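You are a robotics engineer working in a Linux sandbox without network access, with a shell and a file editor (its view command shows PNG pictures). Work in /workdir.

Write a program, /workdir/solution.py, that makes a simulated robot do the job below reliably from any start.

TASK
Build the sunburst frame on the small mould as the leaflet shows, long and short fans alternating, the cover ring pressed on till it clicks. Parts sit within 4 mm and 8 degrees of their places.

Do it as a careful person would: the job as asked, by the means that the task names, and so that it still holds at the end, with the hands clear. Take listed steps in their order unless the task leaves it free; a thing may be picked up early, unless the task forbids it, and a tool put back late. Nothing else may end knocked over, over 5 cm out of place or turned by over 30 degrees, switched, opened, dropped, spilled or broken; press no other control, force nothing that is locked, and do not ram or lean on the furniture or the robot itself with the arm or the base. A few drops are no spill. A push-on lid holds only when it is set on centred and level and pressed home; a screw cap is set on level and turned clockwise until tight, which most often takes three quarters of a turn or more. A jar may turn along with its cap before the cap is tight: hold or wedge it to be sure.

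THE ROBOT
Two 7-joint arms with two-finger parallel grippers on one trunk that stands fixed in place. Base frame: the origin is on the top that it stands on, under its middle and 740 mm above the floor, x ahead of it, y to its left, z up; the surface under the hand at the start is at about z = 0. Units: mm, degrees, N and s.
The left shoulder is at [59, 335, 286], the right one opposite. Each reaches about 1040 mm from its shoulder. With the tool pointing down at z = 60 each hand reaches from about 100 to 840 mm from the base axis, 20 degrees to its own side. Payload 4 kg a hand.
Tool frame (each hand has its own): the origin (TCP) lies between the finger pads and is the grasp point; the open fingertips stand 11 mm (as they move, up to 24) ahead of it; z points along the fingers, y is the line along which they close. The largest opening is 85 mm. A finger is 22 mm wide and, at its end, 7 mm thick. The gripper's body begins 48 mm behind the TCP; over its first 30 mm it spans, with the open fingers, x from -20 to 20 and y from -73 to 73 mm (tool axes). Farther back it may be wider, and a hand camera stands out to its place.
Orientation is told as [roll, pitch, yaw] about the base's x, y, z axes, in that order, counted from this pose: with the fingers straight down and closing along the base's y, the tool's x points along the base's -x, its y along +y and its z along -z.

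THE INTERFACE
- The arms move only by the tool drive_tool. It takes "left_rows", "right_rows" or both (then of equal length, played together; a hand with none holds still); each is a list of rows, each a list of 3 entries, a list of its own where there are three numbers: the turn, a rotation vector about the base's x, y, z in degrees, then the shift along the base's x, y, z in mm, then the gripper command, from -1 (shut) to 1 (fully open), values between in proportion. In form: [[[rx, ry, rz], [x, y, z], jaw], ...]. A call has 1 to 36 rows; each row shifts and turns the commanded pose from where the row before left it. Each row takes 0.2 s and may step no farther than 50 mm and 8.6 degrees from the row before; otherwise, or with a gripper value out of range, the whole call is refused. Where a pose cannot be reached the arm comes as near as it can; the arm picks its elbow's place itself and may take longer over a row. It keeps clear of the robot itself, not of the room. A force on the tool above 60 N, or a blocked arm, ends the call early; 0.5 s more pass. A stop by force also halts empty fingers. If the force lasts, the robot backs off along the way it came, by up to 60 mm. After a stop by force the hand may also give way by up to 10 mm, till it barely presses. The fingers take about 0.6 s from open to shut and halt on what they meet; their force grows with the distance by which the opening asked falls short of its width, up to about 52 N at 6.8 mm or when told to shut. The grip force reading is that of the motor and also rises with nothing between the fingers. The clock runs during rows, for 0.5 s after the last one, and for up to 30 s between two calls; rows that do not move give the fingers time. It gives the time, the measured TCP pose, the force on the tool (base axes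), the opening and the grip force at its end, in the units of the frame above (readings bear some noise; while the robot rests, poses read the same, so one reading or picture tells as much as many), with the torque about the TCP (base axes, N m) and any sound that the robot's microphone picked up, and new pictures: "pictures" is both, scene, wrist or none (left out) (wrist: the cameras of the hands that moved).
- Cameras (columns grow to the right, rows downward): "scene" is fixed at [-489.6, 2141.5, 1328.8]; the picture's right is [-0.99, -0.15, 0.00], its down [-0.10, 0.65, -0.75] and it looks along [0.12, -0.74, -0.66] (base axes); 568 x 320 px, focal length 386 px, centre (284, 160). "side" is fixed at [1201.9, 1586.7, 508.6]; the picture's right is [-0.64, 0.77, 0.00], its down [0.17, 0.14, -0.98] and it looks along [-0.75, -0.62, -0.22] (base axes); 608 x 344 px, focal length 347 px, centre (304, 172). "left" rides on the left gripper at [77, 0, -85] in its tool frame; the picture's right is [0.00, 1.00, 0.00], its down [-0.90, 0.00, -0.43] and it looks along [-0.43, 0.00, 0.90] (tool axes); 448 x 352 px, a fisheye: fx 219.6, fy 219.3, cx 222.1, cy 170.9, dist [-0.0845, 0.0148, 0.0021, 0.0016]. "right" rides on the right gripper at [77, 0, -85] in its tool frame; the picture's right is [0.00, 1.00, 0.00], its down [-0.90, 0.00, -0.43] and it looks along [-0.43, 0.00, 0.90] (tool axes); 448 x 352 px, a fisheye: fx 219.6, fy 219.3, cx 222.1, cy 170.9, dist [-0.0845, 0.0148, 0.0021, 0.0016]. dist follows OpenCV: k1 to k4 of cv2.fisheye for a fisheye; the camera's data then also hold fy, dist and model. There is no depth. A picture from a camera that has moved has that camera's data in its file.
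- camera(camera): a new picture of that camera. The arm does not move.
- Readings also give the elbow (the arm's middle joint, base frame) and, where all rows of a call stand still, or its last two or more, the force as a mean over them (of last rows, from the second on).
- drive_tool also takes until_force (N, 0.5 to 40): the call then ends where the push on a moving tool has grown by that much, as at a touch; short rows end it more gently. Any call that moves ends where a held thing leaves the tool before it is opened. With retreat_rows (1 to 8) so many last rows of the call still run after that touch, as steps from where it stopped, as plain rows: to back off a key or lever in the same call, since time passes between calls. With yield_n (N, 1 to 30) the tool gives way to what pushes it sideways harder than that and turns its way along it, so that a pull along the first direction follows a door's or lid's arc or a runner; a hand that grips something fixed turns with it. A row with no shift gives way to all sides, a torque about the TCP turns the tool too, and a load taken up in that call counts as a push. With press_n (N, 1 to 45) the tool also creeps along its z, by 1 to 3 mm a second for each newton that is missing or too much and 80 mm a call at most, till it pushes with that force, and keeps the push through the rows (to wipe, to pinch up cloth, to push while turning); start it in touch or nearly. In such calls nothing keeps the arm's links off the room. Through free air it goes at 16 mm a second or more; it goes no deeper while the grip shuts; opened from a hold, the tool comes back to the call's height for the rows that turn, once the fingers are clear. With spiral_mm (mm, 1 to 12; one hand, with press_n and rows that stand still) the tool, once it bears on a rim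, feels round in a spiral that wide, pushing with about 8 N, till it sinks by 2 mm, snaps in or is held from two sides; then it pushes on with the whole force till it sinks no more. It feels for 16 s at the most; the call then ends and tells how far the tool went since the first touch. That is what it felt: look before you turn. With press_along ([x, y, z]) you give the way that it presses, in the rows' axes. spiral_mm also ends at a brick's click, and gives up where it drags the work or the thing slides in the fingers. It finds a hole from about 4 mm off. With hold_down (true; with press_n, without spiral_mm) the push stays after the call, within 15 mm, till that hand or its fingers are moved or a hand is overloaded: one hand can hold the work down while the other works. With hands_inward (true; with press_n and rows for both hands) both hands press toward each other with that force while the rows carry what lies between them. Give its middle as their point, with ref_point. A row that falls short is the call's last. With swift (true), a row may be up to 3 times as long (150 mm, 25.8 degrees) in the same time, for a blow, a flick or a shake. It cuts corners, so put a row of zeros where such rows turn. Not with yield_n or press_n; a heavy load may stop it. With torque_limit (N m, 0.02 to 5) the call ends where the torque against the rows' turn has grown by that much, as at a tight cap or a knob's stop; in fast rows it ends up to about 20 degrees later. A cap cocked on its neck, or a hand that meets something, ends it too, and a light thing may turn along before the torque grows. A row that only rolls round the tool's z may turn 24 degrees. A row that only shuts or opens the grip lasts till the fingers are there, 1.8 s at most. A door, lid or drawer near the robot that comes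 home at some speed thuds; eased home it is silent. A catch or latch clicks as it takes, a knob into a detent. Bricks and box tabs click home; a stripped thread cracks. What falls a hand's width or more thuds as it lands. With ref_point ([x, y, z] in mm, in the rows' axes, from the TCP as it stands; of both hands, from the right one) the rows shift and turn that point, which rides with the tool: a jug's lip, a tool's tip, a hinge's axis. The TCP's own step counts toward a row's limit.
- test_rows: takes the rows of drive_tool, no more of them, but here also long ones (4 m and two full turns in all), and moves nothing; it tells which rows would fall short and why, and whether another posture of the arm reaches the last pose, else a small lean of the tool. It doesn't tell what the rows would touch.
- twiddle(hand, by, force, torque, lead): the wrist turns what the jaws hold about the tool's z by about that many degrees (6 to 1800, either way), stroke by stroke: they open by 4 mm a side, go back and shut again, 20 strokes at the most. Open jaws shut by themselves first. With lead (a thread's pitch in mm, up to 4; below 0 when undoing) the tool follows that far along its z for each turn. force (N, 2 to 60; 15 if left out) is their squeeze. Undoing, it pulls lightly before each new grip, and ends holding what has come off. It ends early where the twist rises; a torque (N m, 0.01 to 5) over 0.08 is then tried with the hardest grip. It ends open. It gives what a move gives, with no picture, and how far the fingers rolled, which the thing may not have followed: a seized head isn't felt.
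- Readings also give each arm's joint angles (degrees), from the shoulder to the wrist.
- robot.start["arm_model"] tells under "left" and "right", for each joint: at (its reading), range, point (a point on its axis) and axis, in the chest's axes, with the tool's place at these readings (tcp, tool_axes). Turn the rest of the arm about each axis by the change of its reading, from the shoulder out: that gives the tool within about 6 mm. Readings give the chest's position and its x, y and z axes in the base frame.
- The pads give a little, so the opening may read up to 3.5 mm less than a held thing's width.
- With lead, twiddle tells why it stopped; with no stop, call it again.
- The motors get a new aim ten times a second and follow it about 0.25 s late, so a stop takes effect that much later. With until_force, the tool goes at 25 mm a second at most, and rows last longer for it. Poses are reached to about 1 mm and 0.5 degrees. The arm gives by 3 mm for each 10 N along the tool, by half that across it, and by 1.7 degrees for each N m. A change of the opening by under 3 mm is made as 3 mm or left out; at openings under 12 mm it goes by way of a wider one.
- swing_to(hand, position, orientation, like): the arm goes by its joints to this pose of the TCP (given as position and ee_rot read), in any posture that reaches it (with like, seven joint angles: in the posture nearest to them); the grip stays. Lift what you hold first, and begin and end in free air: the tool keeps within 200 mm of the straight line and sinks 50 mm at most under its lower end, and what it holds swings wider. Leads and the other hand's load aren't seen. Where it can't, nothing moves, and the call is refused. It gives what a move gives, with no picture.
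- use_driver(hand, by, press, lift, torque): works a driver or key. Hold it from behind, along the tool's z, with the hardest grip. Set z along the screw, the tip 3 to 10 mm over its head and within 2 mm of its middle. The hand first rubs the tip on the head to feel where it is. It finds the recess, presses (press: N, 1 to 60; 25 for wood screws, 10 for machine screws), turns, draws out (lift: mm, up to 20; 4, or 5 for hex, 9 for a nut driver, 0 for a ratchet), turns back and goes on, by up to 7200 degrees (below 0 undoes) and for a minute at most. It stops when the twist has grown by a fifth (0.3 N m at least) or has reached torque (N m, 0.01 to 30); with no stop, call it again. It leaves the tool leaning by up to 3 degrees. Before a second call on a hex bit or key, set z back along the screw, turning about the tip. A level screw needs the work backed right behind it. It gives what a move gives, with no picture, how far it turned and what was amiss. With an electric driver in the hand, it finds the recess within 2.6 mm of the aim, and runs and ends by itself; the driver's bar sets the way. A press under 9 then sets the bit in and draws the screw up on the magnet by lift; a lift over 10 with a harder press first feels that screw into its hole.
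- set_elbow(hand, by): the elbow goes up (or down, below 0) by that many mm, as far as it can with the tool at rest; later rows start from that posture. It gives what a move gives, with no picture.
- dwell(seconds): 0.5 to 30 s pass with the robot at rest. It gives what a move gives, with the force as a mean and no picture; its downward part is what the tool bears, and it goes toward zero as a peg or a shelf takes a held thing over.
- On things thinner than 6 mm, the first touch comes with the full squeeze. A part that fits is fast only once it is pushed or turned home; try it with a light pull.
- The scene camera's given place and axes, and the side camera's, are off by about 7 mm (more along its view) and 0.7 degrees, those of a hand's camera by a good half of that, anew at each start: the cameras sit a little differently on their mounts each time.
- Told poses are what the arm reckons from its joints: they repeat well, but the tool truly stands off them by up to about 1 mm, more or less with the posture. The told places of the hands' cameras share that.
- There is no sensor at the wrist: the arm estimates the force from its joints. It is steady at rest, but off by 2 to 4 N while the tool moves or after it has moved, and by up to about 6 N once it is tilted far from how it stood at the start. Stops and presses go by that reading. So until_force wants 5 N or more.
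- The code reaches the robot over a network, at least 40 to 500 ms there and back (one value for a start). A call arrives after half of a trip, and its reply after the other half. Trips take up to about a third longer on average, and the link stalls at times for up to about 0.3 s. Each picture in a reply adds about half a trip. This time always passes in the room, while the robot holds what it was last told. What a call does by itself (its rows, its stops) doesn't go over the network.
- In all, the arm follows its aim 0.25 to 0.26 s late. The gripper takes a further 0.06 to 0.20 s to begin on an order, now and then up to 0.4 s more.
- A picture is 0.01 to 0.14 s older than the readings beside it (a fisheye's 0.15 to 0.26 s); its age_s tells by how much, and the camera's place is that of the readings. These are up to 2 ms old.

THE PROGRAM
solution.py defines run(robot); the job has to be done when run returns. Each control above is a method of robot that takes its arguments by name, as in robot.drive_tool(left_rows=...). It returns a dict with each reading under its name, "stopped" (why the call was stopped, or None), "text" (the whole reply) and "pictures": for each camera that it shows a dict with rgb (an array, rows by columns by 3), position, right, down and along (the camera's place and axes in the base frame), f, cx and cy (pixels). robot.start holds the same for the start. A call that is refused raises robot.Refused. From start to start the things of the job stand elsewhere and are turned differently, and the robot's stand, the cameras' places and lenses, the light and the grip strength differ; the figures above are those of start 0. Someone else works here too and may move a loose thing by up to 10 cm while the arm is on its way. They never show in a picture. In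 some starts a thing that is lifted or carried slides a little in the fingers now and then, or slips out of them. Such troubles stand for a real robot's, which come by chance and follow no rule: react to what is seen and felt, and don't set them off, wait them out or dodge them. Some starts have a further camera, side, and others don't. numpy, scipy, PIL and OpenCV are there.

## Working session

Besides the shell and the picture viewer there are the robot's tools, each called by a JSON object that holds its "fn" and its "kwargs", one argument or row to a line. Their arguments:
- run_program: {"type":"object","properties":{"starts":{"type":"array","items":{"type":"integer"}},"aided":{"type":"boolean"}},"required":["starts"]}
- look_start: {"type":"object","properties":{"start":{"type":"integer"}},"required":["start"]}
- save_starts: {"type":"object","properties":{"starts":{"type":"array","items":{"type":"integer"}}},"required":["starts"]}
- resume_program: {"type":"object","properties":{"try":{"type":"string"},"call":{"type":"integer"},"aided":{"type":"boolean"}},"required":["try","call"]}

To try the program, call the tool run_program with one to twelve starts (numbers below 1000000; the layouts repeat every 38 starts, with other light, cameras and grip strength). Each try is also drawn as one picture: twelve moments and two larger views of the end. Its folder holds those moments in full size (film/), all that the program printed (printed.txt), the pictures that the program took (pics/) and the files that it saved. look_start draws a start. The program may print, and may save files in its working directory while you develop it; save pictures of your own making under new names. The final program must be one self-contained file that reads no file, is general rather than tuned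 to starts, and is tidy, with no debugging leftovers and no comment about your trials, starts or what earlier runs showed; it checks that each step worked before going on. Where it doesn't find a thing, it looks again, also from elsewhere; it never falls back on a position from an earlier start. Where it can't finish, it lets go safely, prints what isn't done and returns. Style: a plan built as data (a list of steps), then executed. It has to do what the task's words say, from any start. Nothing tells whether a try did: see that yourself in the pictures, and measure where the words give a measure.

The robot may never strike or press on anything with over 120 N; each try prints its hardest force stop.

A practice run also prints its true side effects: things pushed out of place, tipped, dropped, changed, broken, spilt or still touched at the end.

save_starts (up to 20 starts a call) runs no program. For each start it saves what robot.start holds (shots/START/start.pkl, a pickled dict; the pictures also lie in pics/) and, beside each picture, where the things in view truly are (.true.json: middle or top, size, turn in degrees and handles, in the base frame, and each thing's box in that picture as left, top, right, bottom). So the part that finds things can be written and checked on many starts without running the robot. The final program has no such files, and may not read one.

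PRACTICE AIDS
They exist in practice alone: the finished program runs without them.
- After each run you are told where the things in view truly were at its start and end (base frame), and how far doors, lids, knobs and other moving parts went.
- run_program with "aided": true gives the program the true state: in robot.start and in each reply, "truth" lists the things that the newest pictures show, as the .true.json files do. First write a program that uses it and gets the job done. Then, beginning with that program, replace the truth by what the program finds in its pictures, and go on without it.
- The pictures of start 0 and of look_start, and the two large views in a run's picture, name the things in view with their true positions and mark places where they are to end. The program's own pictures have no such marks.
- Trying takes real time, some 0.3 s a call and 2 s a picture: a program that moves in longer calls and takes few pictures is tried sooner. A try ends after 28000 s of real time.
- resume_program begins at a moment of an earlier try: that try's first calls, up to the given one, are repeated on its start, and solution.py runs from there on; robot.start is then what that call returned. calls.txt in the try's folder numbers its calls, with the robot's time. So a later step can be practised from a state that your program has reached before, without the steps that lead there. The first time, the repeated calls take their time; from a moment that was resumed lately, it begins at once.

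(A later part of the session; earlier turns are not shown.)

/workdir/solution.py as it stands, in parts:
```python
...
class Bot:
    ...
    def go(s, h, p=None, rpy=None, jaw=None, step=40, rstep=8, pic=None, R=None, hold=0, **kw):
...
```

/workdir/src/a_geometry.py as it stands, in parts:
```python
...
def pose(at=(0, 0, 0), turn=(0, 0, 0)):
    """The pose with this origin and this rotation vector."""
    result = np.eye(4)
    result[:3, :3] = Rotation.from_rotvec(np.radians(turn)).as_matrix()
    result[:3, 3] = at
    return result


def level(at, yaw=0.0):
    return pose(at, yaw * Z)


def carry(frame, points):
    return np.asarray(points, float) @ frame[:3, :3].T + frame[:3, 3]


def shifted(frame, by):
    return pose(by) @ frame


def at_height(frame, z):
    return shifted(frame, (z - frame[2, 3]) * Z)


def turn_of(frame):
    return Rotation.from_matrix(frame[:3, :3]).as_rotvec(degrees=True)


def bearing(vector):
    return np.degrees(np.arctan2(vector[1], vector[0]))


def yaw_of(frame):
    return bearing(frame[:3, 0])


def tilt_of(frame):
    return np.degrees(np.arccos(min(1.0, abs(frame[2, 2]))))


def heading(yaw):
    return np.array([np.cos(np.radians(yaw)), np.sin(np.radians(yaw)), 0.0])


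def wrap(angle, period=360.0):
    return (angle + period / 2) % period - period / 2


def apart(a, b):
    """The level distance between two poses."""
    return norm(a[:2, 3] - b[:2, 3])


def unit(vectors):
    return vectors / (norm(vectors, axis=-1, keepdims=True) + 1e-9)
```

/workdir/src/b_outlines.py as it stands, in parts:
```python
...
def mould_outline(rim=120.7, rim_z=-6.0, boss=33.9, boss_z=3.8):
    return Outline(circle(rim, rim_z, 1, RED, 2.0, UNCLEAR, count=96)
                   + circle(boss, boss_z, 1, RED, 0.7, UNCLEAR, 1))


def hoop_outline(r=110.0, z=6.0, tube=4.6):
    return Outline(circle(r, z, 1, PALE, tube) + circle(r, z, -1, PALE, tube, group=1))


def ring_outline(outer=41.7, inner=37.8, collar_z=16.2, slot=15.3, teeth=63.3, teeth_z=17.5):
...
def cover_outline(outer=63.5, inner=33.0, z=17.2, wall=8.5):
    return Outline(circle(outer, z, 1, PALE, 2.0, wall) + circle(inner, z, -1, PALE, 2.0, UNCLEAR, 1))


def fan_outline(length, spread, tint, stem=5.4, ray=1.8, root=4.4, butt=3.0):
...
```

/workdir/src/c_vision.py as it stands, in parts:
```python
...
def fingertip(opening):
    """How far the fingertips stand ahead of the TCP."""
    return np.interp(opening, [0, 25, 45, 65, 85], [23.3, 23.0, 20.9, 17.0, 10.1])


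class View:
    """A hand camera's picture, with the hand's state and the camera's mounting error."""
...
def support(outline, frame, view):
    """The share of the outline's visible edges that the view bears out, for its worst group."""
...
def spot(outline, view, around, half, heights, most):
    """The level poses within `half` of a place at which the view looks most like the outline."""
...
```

View /workdir/v/a.png

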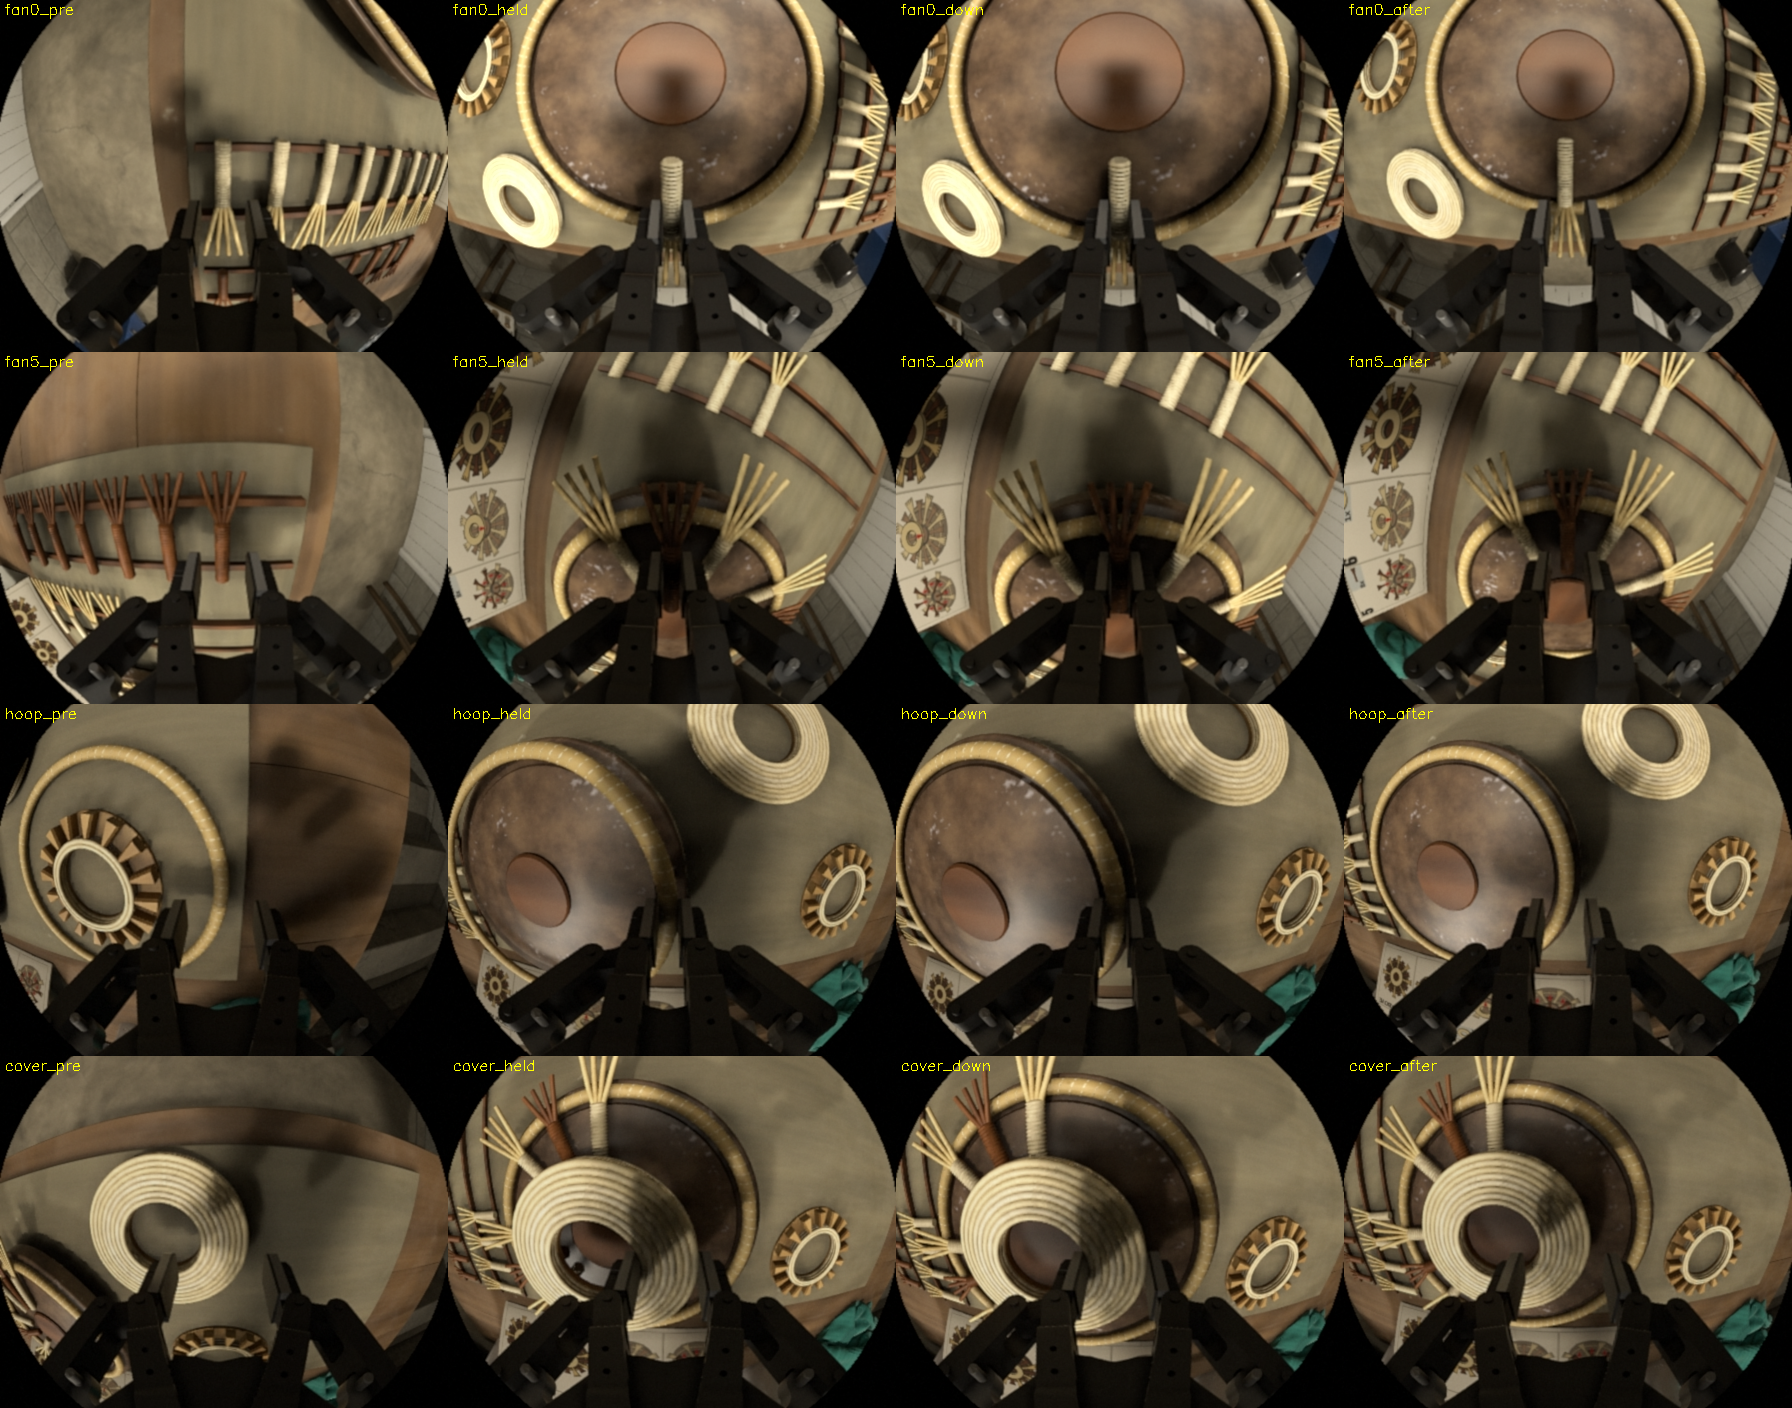

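View /workdir/v/b.png

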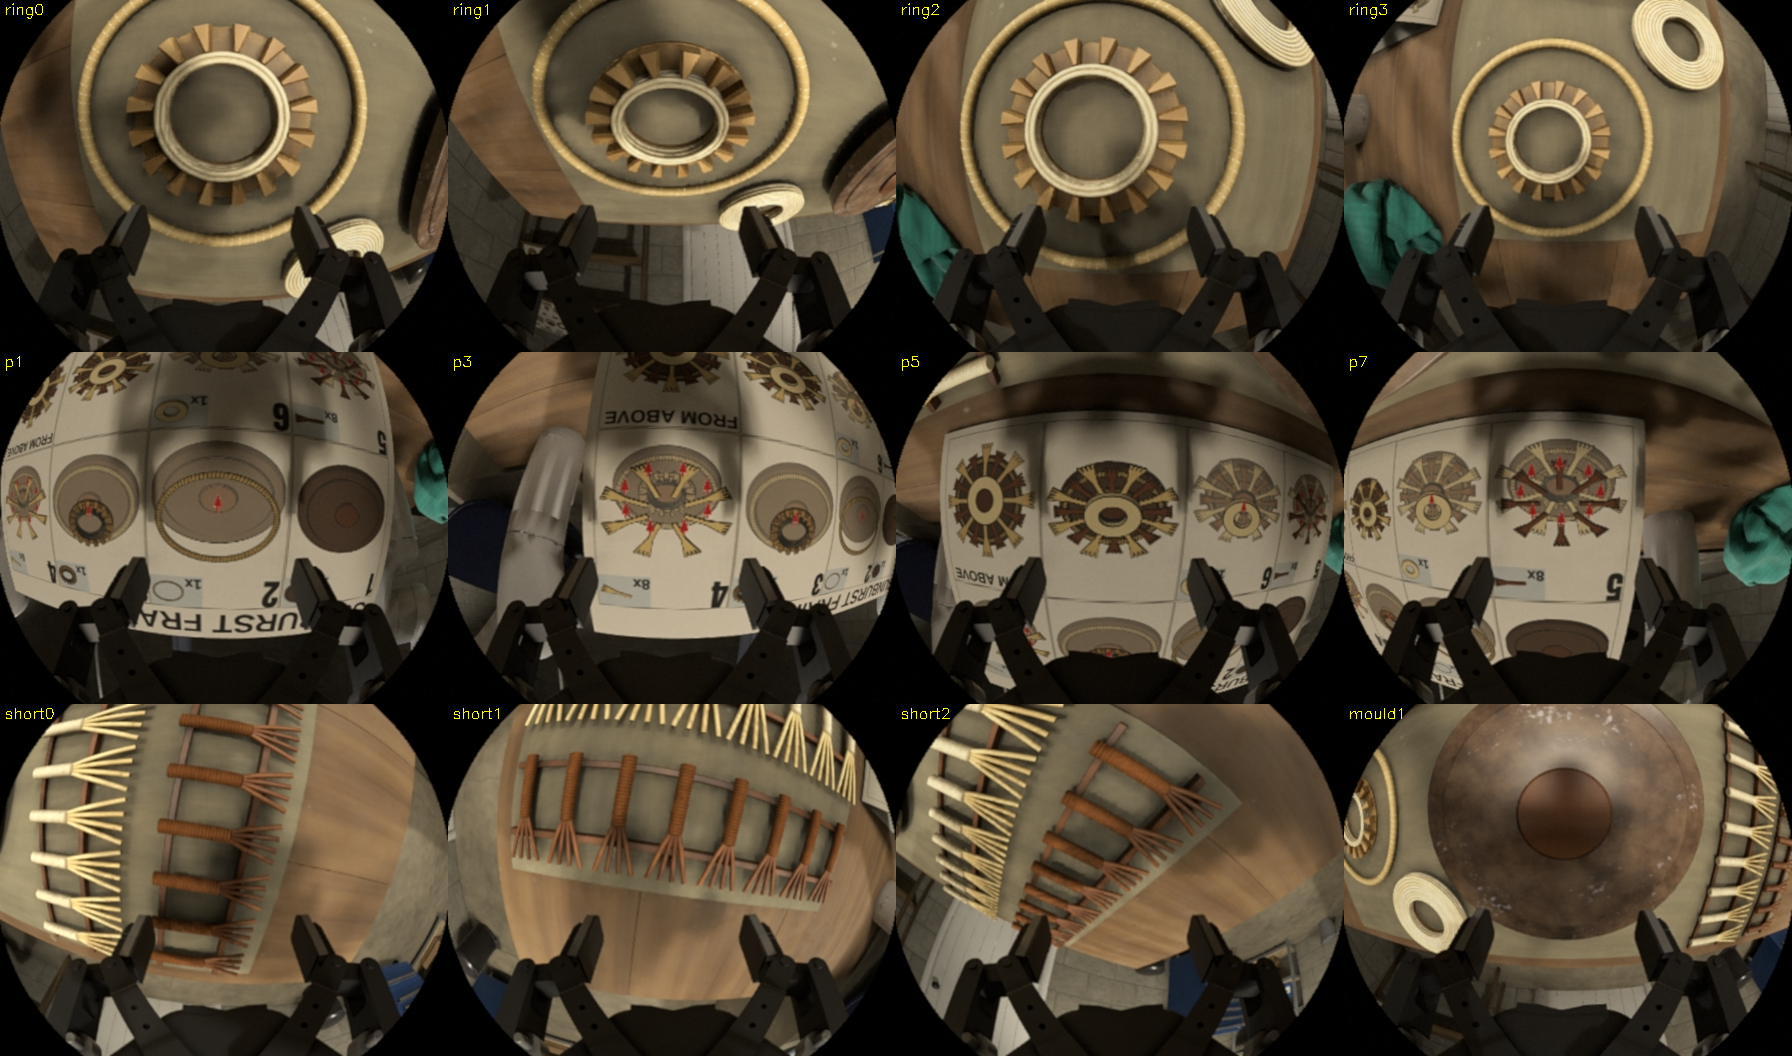

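```bash
cd /workdir && df -h . | tail -1 && ls runs/007_start0/pics | head -8 && sed -n 1,12p runs/007_start0/calls.txt | cut -c1-260 && cat > src/d_arm.py <<'E'
# ---------------------------------------------------------------- the arms

WRIST = 309.5               # from the TCP back to the centre of the wrist
REACH = (285.0, 708.0)      # the least and the most between shoulder and wrist
LOW, HIGH = 140.0, 310.0    # heights of the TCP that clear the work, and all else on the table


class Setback(Exception):
    """Something went otherwise than planned, and the step has to be tried again."""


class Unfinished(Exception):
    """A step cannot be done."""


def hand(at, yaw, lean=0.0):
    """A tool pose with the fingers down and the camera behind them, looking along `yaw`."""
    return level(at, yaw) @ pose(turn=lean * Y) @ DOWN


def facing(tool):
    return yaw_of(tool @ DOWN)


class Arm:
    """One arm with its gripper and its camera."""

    def __init__(self, robot, side):
        self.robot, self.side = robot, side
        self.shoulder = np.add(robot.start["chest position"], robot.start["arm_model"][side]["point"][1])
        self.mount = np.eye(4)
        self.read(robot.start)
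        self.aim, self.jaws, self.parked = self.tool, 85.0, False

    def read(self, reply):
        turn = Rotation.from_euler("xyz", reply[self.side + "_ee_rot"], degrees=True)
        self.tool = pose(reply[self.side + "_position"], turn.as_rotvec(degrees=True)) @ DOWN
        self.opening = reply[self.side + "_opening"]
        last_joint = reply[self.side + "_joint angles"][6]
        roughly = 180 + (last_joint if self.side == "right" else -last_joint)
        self.wound = roughly + wrap(self.winding(self.tool) - roughly)

    def outward(self, tool):
        return bearing(tool[:3, 3] - self.shoulder)

    def winding(self, tool):
        """How far the wrist is wound at a pose; it cannot turn on past 0 or 360."""
        return (facing(tool) - self.outward(tool)) % 360

    def nearest(self, tool):
        """The pose, shifted level by as little as it takes to bring it within reach."""
        wrist = carry(tool, -WRIST * Z) - self.shoulder
        limits = np.sqrt(np.maximum(np.square(REACH) - wrist[2] ** 2, 0))
        out = norm(wrist[:2])
        return shifted(tool, (np.clip(out, *limits) - out) * heading(bearing(wrist)))

    def reaches(self, tool):
        return apart(tool, self.nearest(tool)) < 0.01

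    def rows(self, goals, step):
        rows, start, wound = [], self.aim, self.wound
        for goal in goals:
            turn = wrap(facing(goal) - facing(start))
            wound += turn - wrap(self.outward(goal) - self.outward(start))
            if abs(wound - 180) > (180 if abs(turn) > 20 else 195):
                turn, wound = turn + wound % 360 - wound, wound % 360
            shift = goal[:3, 3] - start[:3, 3]
            tilt = turn_of(inv(start) @ pose(turn=-turn * Z) @ goal)
            count = int(max(norm(shift) / step, (abs(turn) + norm(tilt)) / 8.4)) + 1
            way = [pose(turn=part * turn * Z) @ start @ pose(turn=part * tilt)
                   for part in np.linspace(0, 1, count + 1)]
            rows += [self.row(turn_of(b @ inv(a)), shift / count) for a, b in zip(way, way[1:])]
            start = goal
        return rows

    def row(self, turn=(0, 0, 0), shift=(0, 0, 0)):
        return [list(map(float, turn)), list(map(float, shift)), float(self.jaws / 42.5 - 1)]

    def play(self, rows, **options):
        """Sends the rows, and returns the last reply."""
        self.parked = False
        for first in range(0, len(rows), 36):
            reply = self.robot.drive_tool(**{self.side + "_rows": rows[first:first + 36]},
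                                          pictures="none", **options)
            self.read(reply)
            if reply["stopped"]:
                self.aim = self.tool
                break
        return reply

    def move(self, *goals, step=40.0):
        """Goes through the poses in free air."""
        stopped = self.play(self.rows(goals, step) + [self.row()])["stopped"]
        error = inv(goals[-1]) @ self.tool
        if stopped or norm(error[:3, 3]) > 4 or norm(turn_of(error)) > 2.5:
            self.aim = self.tool
            raise Setback(stopped or f"the {self.side} arm fell short")
        self.aim = goals[-1] @ pose(0.35 * error[:3, 3], 0.35 * turn_of(error))

    def travel(self, goal, height=LOW, step=40.0):
        """Goes up, across at no less than `height`, and down."""
        top = max(height, self.aim[2, 3], goal[2, 3])
        self.move(*(self.nearest(at_height(end, top)) for end in (self.aim, goal)), goal, step=step)

    def feel(self, goal, step, force):
        """Goes slowly toward the pose, and tells whether something was met on the way."""
        stopped = self.play(self.rows([goal], step), until_force=force)["stopped"]
        if not stopped:
            self.aim = goal if norm(goal[:3, 3] - self.tool[:3, 3]) < 4 else self.tool
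        return bool(stopped)

    def grip(self, opening):
        self.jaws = opening
        self.play([self.row()] * 2)

    def look(self):
        picture = self.robot.camera(camera=self.side)["pictures"][self.side]
        return View(picture, self.tool, self.opening, self.mount)

    def look_at(self, point, yaw, distance, ahead=50.0, aside=0.0):
        """A view of the point with the TCP that far above it."""
        self.travel(self.nearest(hand(carry(level(point, yaw), (ahead, aside, distance)), yaw)))
        return self.look()

    def park(self):
        if not self.parked:
            aside = np.sign(self.shoulder[1]) * 150
            self.travel(hand((self.shoulder[0] + 300, self.shoulder[1] + aside, HIGH), 180))
            self.parked = True


E
cat > src/e_builder.py <<'E'
# ---------------------------------------------------------------- the parts and how to hold them

SLOT = 22.5             # from one slot of the ring to the next
CLEARANCE = 165.0       # from the mould's axis to beyond the tips of the long fans


@dataclass(eq=False)
class Kind:
    name: str
    outline: Outline
    rests: tuple            # the heights at which it lies as laid out
    seat: tuple = ()        # its place: distance from the mould's axis, and height
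    grips: tuple = ()       # tool poses in the part's frame
    openings: tuple = ()    # to come around it, shut on it, and to let it go
    distance: float = 115   # from how far above it is looked at

    @property
    def is_fan(self):
        return self.outline.period == 360


def wall_grips(radius, height):
    return tuple(hand(radius * heading(a) + height * Z, a + side)
                 for a in np.arange(16) * SLOT for side in (-90, 90))


def stem_grips():
    return tuple(hand((37, 0, 11 * abs(np.sin(np.radians(lean))) - 5), 0, lean) @ pose(-fingertip(12) * Z)
                 for lean in (0, -8, 8, -16, 16, -24, 24))


MOULD = Kind("mould", mould_outline(), (57,))
HOOP = Kind("hoop", hoop_outline(), (9,), (0, 54), wall_grips(110.5, 25.5), (40, 13.2, 24), 190)
RING = Kind("slotted ring", ring_outline(), (9,), (0, 57), wall_grips(49, 30.5), (48, 29, 40), 135)
COVER = Kind("cover ring", cover_outline(), (9,), (0, 70), wall_grips(47.5, 34.2), (54, 36.5, 48), 135)
LONG = Kind("long fan", fan_outline(111, 17, PALE), (22, 9), (45.3, 68), stem_grips(), (28, 11.9, 21))
SHORT = Kind("short fan", fan_outline(90.7, 14.8, RED), (22, 9), (45.3, 68), stem_grips(), (28, 11.9, 21))
KINDS = (MOULD, HOOP, RING, COVER, LONG, SHORT)

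STATIONS = [(x, y, 0) for x in (450, 620, 280) for y in (0, 280, -280, 540, -540)]
CALIBRATION = [(-135, 55, 50, 0), (-70, 170, 20, 50), (0, 55, 40, 30),
               (0, 110, 0, -50), (70, 190, 50, -30), (135, 55, 50, 0)]


def middle(kind, frame):
    return carry(frame, kind.outline.middle)


def levelled(kind, frame):
    return level(middle(kind, frame), yaw_of(frame)) @ pose(-kind.outline.middle)


def same(kind, a, b, within):
    """Whether two poses can be those of one part."""
    turned = kind.is_fan and abs(wrap(yaw_of(a) - yaw_of(b))) > 20
    return norm((middle(kind, a) - middle(kind, b))[:2]) < within and not turned


def measure(kind, frame, views, shift, tilt, reaches=(5, 3, 2, 1.5)):
    """Fits a part's pose. A part that turns out nearly level is taken to be level."""
    spin = 3 if kind.outline.period else 0
    found = fit(kind.outline, frame, views, (*shift, tilt, tilt, spin), reaches)
    if tilt and tilt_of(found) < 2.5:
        found = fit(kind.outline, levelled(kind, found), views, (*shift, 0, 0, spin), (2, 1.5))
    return found


@dataclass(eq=False)
class Sighting:
    frame: np.ndarray
    support: float


# ---------------------------------------------------------------- the work

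class Builder:
    def __init__(self, robot):
        self.arms = {side: Arm(robot, side) for side in ("left", "right")}
        self.arm = self.arms["left"]
        self.sightings = {kind: [] for kind in KINDS}
        self.centre = None      # the mould's pose; later the slotted ring's, with slot 0 along its x
        self.ring_yaw = None
        self.placed = set()

    def use(self, arm):
        for other in self.arms.values():
            if other is not arm:
                other.park()
        self.arm = arm
        return arm

    def handiest(self, point):
        return min(self.arms.values(), key=lambda arm: norm(point - arm.shoulder) - 120 * (arm is self.arm))

    def seat(self, kind, slot, frame=None):
        """Where a part belongs. A round one keeps the turn that it has in `frame`."""
        yaw = yaw_of(self.centre) + slot * SLOT if kind.is_fan or frame is None else yaw_of(frame)
        if kind is RING:
            yaw += wrap(self.ring_yaw - yaw, SLOT)
        return at_height(level(self.centre[:3, 3] + kind.seat[0] * heading(yaw), yaw), kind.seat[1])

    # ------------------------------------------------------------ finding

    def detect(self, kind, view, around, half, heights, tilt):
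        """The parts of a kind that a view shows around a point, leaving out those in their places."""
        most = 12 if kind.is_fan else 3
        frames = [measure(kind, frame, [view], (5, 5, 5), tilt)
                  for frame in spot(kind.outline, view, around, half, heights, most)]
        taken = [self.seat(kind, slot) for placed, slot in self.placed if placed is kind]
        return [Sighting(frame, support(kind.outline, frame, view)) for frame in frames
                if not any(same(kind, frame, seat, 8) for seat in taken)]

    def remember(self, kind, sightings):
        kept = []
        for sighting in sorted(sightings + self.sightings[kind], key=lambda s: -s.support):
            if not any(same(kind, sighting.frame, other.frame, 15) for other in kept):
                kept.append(sighting)
        self.sightings[kind] = kept

    def survey(self, station):
        """Looks at the table from two places high above; only what both views show counts."""
        arm = self.use(self.handiest(np.array(station)))
        views = [arm.look_at(station, 180, HIGH, 20, aside) for aside in (-45, 45)]
        for kind in KINDS:
            if kind.is_fan or (kind, 0) not in self.placed:
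                first, second = (self.detect(kind, view, station, 380, kind.rests, 0) for view in views)
                least = 0.25 if kind.is_fan else 0.5
                self.remember(kind, [Sighting(a.frame, 0.6 * min(a.support, b.support))
                                     for a in first for b in second
                                     if same(kind, a.frame, b.frame, 9) and min(a.support, b.support) > least])

    def candidates(self, kind):
        """Gives one sighting after another, the surest first, and searches when they run out."""
        stations = sorted(STATIONS, key=lambda point: norm((point - self.arm.tool[:3, 3])[:2]))
        for station in [None] + (STATIONS if self.centre is None else stations):
            if station:
                self.survey(station)
            for _ in range(12):
                if self.sightings[kind]:
                    yield self.sightings[kind].pop(0).frame
        raise Unfinished(f"no {kind.name} was found")

    def find(self, kind, slot):
        """Finds a loose part, and leaves the open fingers just above it. Returns its pose and the grip."""
        for guess in self.candidates(kind):
            if kind is RING and self.ring_yaw is None:
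                self.ring_yaw = yaw_of(guess)
            choice = self.choose(kind, guess, slot)
            if choice is None:
                continue
            arm, grip = self.use(choice[0]), choice[1]
            arm.jaws = kind.openings[0]
            far = arm.look_at(middle(kind, guess), facing(guess @ grip), kind.distance)
            seen = [s for s in self.detect(kind, far, middle(kind, guess), 130, kind.rests, 2) if s.support > 0.55]
            self.remember(kind, seen)
            frame = next((s.frame for s in seen if same(kind, s.frame, guess, 15)), None)
            if frame is None:
                continue
            self.sightings[kind] = [s for s in self.sightings[kind] if not same(kind, s.frame, frame, 15)]
            if not kind.is_fan:
                frame = frame @ pose(turn=Z * (wrap(yaw_of(frame) - yaw_of(guess), kind.outline.period or 1e-9)
                                               + yaw_of(guess) - yaw_of(frame)))
            arm.travel(shifted(frame @ grip, 35 * Z), 0)
            near = arm.look()
            found = measure(kind, frame, [far, near], (3, 3, 3), 3)
            if min(support(kind.outline, found, view) for view in (far, near)) > 0.5:
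                return found, grip
            self.remember(kind, [Sighting(frame, 1.0)])

    def choose(self, kind, frame, slot):
        """The arm and the grip that best serve both to take the part and to set it down."""
        seat, choices = self.seat(kind, slot, frame), []
        for arm in self.arms.values():
            for grip in kind.grips:
                take, put = frame @ grip, seat @ grip
                if not all(arm.reaches(tool) for tool in (take, shifted(take, 35 * Z), put, shifted(put, 30 * Z))):
                    continue
                cost = (tilt_of(take) + tilt_of(put)) / 8 + (arm is not self.arm)
                if not kind.is_fan:
                    cost += sum(((arm.winding(tool) - 180) / 70) ** 2 - norm(tool[:2, 3]) / 150
                                + norm(tool[:3, 3] - arm.shoulder) / 300 for tool in (take, put))
                    cost += max(0, 280 - apart(take, self.centre)) / 25
                choices.append((cost, arm, grip))
        return min(choices, key=lambda choice: choice[0])[1:] if choices else None

    def track(self, view):
        """Measures the slotted ring anew, or the mould until the ring is on it."""
        kind = RING if (RING, 0) in self.placed else MOULD
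        found = measure(kind, self.centre, [view], (3, 3, 0), 0)
        if support(kind.outline, found, view) > 0.4:
            self.centre = found

    # ------------------------------------------------------------ handling

    def take(self, kind, frame, grip):
        """Grips the part and lifts it. Returns its pose in the tool's frame."""
        arm = self.arm
        goal = frame @ grip
        arm.move(shifted(goal, 22 * Z))
        if arm.feel(goal, 4, 8) and arm.tool[2, 3] > goal[2, 3] + 3:
            raise Setback(f"the fingers met something above the {kind.name}")
        arm.grip(0)
        if abs(arm.opening - kind.openings[1]) > 4:
            raise Setback(f"the fingers missed the {kind.name}")
        held = inv(arm.tool) @ frame
        arm.move(shifted(arm.aim, 12 * Z), step=6)
        return held

    def put(self, kind, slot, held):
        """Carries the part to its place, sets it down by touch and lets it go."""
        arm = self.arm
        seat = self.seat(kind, slot, arm.tool @ held)
        if not kind.is_fan:
            tool = at_height(seat @ inv(held), LOW + 20)
            arm.travel(arm.nearest(shifted(tool, 130 * unit(seat[:3, 3] - tool[:3, 3]) * [1, 1, 0] * -1)), step=30)
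            self.track(arm.look())
        for _ in range(3):
            arm.travel(shifted(self.seat(kind, slot, seat) @ inv(held), 30 * Z), step=30)
            view = arm.look()
            if kind.is_fan:
                self.track(view)
            found = measure(kind, arm.tool @ held, [view], (2, 0.5, 1) if kind.is_fan else (2, 2, 1), 2)
            if support(kind.outline, found, view) > 0.3:
                held = inv(arm.tool) @ found
            goal = self.seat(kind, slot, seat) @ inv(held)
            arm.move(shifted(goal, 16 * Z))
            arm.feel(shifted(goal, -4 * Z), 2, 6)
            if arm.tool[2, 3] < goal[2, 3] + 4:
                break
        arm.grip(kind.openings[2])
        arm.move(shifted(arm.aim, 15 * Z), step=8)

    def check(self, kind, slot):
        arm = self.arm
        if kind.is_fan:
            arm.move(shifted(arm.aim, 35 * Z))
            view = arm.look()
            self.track(view)
        else:
            view = arm.look_at(self.centre[:3, 3], facing(arm.aim), kind.distance - 20)
        seat = self.seat(kind, slot)
        found = measure(kind, seat, [view], (3, 3, 2), 2)
        print(kind.name, slot, (inv(seat) @ found)[:3, 3].round(1), turn_of(inv(seat) @ found).round(1),
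              round(support(kind.outline, found, view), 2))
        if kind is RING:
            self.centre = at_height(levelled(kind, found), 57)
        return True

    # ------------------------------------------------------------ the steps

    def calibrate(self, side):
        """Finds the mould, and from views of it how this hand's camera sits on its mount."""
        for guess in self.candidates(MOULD) if self.centre is None else [self.centre] * 2:
            arm = self.use(self.arms[side])
            views = [arm.look_at(guess[:3, 3], arm.outward(guess) + 180 + turn, distance, ahead, aside)
                     for turn, distance, ahead, aside in CALIBRATION]
            mount, frame = calibrate(MOULD.outline, at_height(guess, MOULD.rests[0]), views)
            print(side, mount[:3, 3].round(1), turn_of(mount).round(2), frame[:3, 3].round(1),
                  [round(support(MOULD.outline, frame, view), 2) for view in views])
            if np.median([support(MOULD.outline, frame, view) for view in views]) > 0.5:
                arm.mount, self.centre = mount, frame
                self.placed.add((MOULD, 0))
                return
        raise Unfinished("the mould could not be measured")

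    def number_slots(self):
        """Takes for slot 0 the one that points the way the long fans are laid out."""
        if not self.sightings[LONG]:
            self.remember(LONG, [Sighting(next(self.candidates(LONG)), 0.5)])
        yaws = [yaw_of(s.frame) for s in self.sightings[LONG]]
        usual = min(yaws, key=lambda yaw: sum(abs(wrap(yaw - other, 180)) for other in yaws))
        self.centre = self.centre @ pose(turn=Z * SLOT * round((usual - yaw_of(self.centre)) / SLOT))

    def install(self, kind, slot=0):
        for _ in range(4):
            try:
                frame, grip = self.find(kind, slot)
                self.put(kind, slot, self.take(kind, frame, grip))
                if self.check(kind, slot):
                    self.placed.add((kind, slot))
                    return
            except Setback as setback:
                print(kind.name, slot, setback)
                self.arm.grip(kind.openings[0])
                self.arm.travel(at_height(self.arm.aim, LOW))
        raise Unfinished(f"the {kind.name} could not be set in its place")


PLAN = [
    (Builder.calibrate, "left"),
    (Builder.calibrate, "right"),
    (Builder.install, HOOP),
    (Builder.install, RING),
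    (Builder.number_slots,),
    *[(Builder.install, LONG, slot) for slot in range(0, 16, 2)],
    *[(Builder.install, SHORT, slot) for slot in range(1, 16, 2)],
]


def run(robot):
    builder = Builder(robot)
    try:
        for action, *arguments in PLAN:
            action(builder, *arguments)
    except Unfinished as reason:
        print("Not done:", reason)
    for arm in builder.arms.values():
        arm.park()
E
cat > dev_tail.py <<'E'


# ================================================================ practice recorder
import pickle as _pk, time as _tm, traceback as _tb, sys as _sy
_log = open('log.txt', 'w'); _replies = []
def L(*a): print(*a, file=_log, flush=True)
def _p(f): return f"[{f[0,3]:.1f} {f[1,3]:.1f} {f[2,3]:.1f} y{yaw_of(f):.1f} t{tilt_of(f):.1f}]"
class _Rec:
    def __init__(s, r):
        s.r, s.start, s.Refused, s.n = r, r.start, r.Refused, 0
        _replies.append(('start', {}, s._slim(r.start)))
    def _slim(s, rep):
        return {k: ({c: {a: b for a, b in p.items() if a != 'rgb'} for c, p in v.items()} if k == 'pictures' else v) for k, v in rep.items()}
    def __getattr__(s, name):
        def call(**kw):
            rep = getattr(s.r, name)(**kw); s.n += 1
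            _replies.append((name, kw, s._slim(rep)))
            if name == 'drive_tool':
                h = 'left' if 'left_rows' in kw else 'right'
                odd = {k: v for k, v in rep.items() if not k.startswith(('left_', 'right_', 'chest')) and k not in ('text', 'pictures', 'time', 'stopped', 'truth', 'taken')}
                L(f"  #{s.n} t{rep['time']:.0f} {h[0]} n{len(kw[h + '_rows'])}", *[f'{k}={v}' for k, v in kw.items() if k not in ('pictures', h + '_rows')], rep[h + '_position'], rep[h + '_ee_rot'], 'Fz', rep[h + '_ft_force'][2], 'op', rep[h + '_opening'], rep['stopped'] or '', odd or '')
            else: L(f"  #{s.n} {name}", kw)
            return rep
        return call
def _trace(cls, name):
    f = getattr(cls, name)
    def g(self, *a, **k):
        L(name, *[x.name if isinstance(x, Kind) else _p(x) if getattr(x, 'shape', 0) == (4, 4) else x for x in a if not isinstance(x, (View, list))])
        try: return f(self, *a, **k)
        except (Setback, Unfinished) as e: L('  !!', name, repr(e)); raise
    setattr(cls, name, g)
for _n in ('find', 'take', 'put', 'survey', 'check', 'comb', 'recover'):
    if hasattr(Builder, _n): _trace(Builder, _n)
_detect, _measure, _depth = Builder.detect, measure, [0]
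def _d(self, kind, *a, **k):
    _depth[0] += 1; r = _detect(self, kind, *a, **k); _depth[0] -= 1
    L('   detect', kind.name, *[f'{s.support:.2f}{_p(s.frame)}' for s in r if s.support > .2]); return r
def measure(kind, frame, views, *a, **k):
    r = _measure(kind, frame, views, *a, **k)
    if not _depth[0]:
        d = inv(frame) @ r
        L('   measure', _sy._getframe(1).f_code.co_name, kind.name, _p(r), 'd', d[:3, 3].round(1), turn_of(d).round(1), 'sup', *[f'{support(kind.outline, r, v):.2f}' for v in views])
    return r
Builder.detect = _d
_run = run
def run(robot):
    try: _run(_Rec(robot))
    except Exception: L(_tb.format_exc()); print(_tb.format_exc()[-600:])
    finally: _pk.dump(_replies, open('replies.pkl', 'wb'))
E
cat > mk.sh <<'E'
#!/bin/sh
cd /workdir; cat src/[a-z]_*.py > final.py
if [ "$1" = final ]; then cp final.py solution.py; else cat final.py $1 dev_tail.py > solution.py; fi
python3 -m py_compile solution.py && wc -l final.py
E
chmod +x mk.sh; ./mk.sh
```

```text
/dev/vda        252G  1.6G   80G   2% /
000_left.json
000_left.png
000_right.json
000_right.png
000_scene.json
000_scene.png
000_side.json
000_side.png
1 2.1 s drive_tool
2 7.3 s drive_tool
3 8.5 s drive_tool
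4 8.6 s camera
5 9.4 s drive_tool
6 10.4 s drive_tool
7 11.7 s drive_tool
8 13.0 s drive_tool
9 15.6 s drive_tool
10 16.6 s drive_tool
11 17.6 s drive_tool
12 17.7 s camera
775 final.py
```

```bash
cd /workdir && ls -la src && wc -l solution.py && tail -3 solution.py && ls runs
```

```text
total 52
drwxr-xr-x 2 agent agent  4096 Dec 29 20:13 .
drwxr-xr-x 9 agent agent  4096 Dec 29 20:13 ..
-rw-r--r-- 1 agent agent  1979 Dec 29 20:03 a_geometry.py
-rw-r--r-- 1 agent agent  3046 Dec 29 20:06 b_outlines.py
-rw-r--r-- 1 agent agent 10168 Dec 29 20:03 c_vision.py
-rw-r--r-- 1 agent agent  5615 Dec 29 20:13 d_arm.py
-rw-r--r-- 1 agent agent 14419 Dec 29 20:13 e_builder.py
824 solution.py
    try: _run(_Rec(robot))
    except Exception: L(_tb.format_exc()); print(_tb.format_exc()[-600:])
    finally: _pk.dump(_replies, open('replies.pkl', 'wb'))
003_start0
004_start0
005_start0
006_start0
007_start0
008_start0
```

{"fn": "run_program", "kwargs": {
  "starts": [1]
}}

```text
start 1: the program ran to its end; ended at 630 s after 326 calls; force stops 0; side effects: none; picture: runs/009_start1/film.png
truly, at the start (base frame, mm): outer hoop middle [528.0, -342.0, 15.0], turned 90.0 degrees; slotted ring middle [528.0, -342.0, 18.0], turned 90.0 degrees; long ray fan middle [727.0, 215.0, 22.0], turned 90.0 degrees; long ray fan middle [685.0, 215.0, 22.0], turned 90.0 degrees; long ray fan middle [643.0, 215.0, 22.0], turned 90.0 degrees; long ray fan middle [601.0, 215.0, 22.0], turned 90.0 degrees; long ray fan middle [559.0, 215.0, 22.0], turned 90.0 degrees; long ray fan middle [517.0, 215.0, 22.0], turned 90.0 degrees; long ray fan middle [475.0, 215.0, 22.0], turned 90.0 degrees; long ray fan middle [433.0, 215.0, 22.0], turned 90.0 degrees; short ray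 fan middle [727.0, 346.0, 22.0], turned 90.0 degrees; short ray fan middle [685.0, 346.0, 22.0], turned 90.0 degrees; short ray fan middle [643.0, 346.0, 22.0], turned 90.0 degrees; short ray fan middle [601.0, 345.0, 22.0], turned 90.0 degrees; short ray fan middle [559.0, 345.0, 22.0], turned 90.0 degrees; short ray fan middle [517.0, 345.0, 22.0], turned 90.0 degrees
truly, at the end (base frame, mm): outer hoop middle [557.0, -22.0, 60.0], turned 90.0 degrees; slotted ring middle [556.0, -20.0, 66.0], turned 90.0 degrees; long ray fan middle [627.0, -93.0, 68.0], turned -47.0 degrees; long ray fan middle [555.0, -123.0, 68.0], turned -92.0 degrees; long ray fan middle [482.0, -93.0, 68.0], turned -135.0 degrees; long ray fan middle [452.0, -20.0, 68.0], turned -180.0 degrees; long ray fan middle [482.0, 53.0, 68.0], turned 136.0 degrees; long ray fan middle [556.0, 84.0, 68.0], turned 90.0 degrees; long ray fan middle [657.0, -21.0, 68.0], turned -1.0 degrees; long ray fan middle [627.0, 51.0, 68.0], turned 45.0 degrees; short ray fan middle [592.0, 66.0, 68.0], turned 68.0 degrees; short ray fan middle [641.0, 16.0, 68.0], turned 23.0 degrees; short ray fan middle [641.0, -55.0, 68.0], turned -22.0 degrees; short ray fan middle [591.0, -105.0, 68.0], turned -69.0 degrees; short ray fan middle [521.0, 65.0, 68.0], turned 113.0 degrees; short ray fan middle [520.0, -104.0, 68.0], turned -115.0 degrees
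left [-1.2 -0.6  3.9] [-0.2   0.4   0.18] [555.9 -19.8  57. ] [np.float64(0.93), np.float64(0.97), np.float64(0.59), np.float64(0.79), np.float64(0.9), np.float64(0.76)]
right [-2.8  0.4 -5.9] [-0.55  0.43 -0.11] [555.6 -19.7  57. ] [np.float64(0.79), np.float64(0.9), np.float64(0.83), np.float64(0.87), np.float64(0.97), np.float64(0.89)]
hoop 0 [-0.  -1.2  0.8] [ 0.  0. -0.] 0.95
slotted ring 0 [-0.4  0.5  0.1] [ 0.   0.  -0.3] 0.93
long fan 0 [ 3.1 -0.4  0. ] [ 0.   0.  -0.3] 0.79
long fan 2 [ 2.4 -0.7  0.3] [0.  0.  1.2] 0.82
long fan 4 [2.7 0.7 0.6] [ 0.   0.  -0.5] 0.76
long fan 6 [2.6 0.7 0.5] [ 0.   0.  -0.1] 0.88
long fan 8 [ 1.6 -0.3  1.2] [0.  0.  0.4] 0.71
long fan 10 [-2.5  0.5 -0.1] [ 0.   0.  -0.4] 0.41
long fan 12 [ 2.5 -0.  -1. ] [0.  0.  0.2] 0.83
long fan 14 [ 1.7 -1.4  0.6] [0. 0. 3.] 0.62
short fan 1 [-0.1 -3.4  0.9] [0.  0.  3.3] 0.67
short fan 3 [ 0.2 -1.1  0.1] [0.  0.  1.1] 0.5
short fan 5 [ 0.2 -1.9  0.2] [0.  0.  1.6] 0.62
short fan 7 [ 0.6  1.5 -1.1] [ 0.   0.  -1.9] 0.62
short fan 9 [-0.5 -1.   2.1] [ 0.   0.  -0.8] 0.67
short fan 11 [-0.1 -0.9  2.1] [0.  0.  0.6] 0.71
short fan 13 [-0.2  3.   1.9] [ 0.   0.  -2.7] 0.58
short fan 15 [ 0.1 -0.3  1.8] [0.  0.  0.3] 0.54
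```

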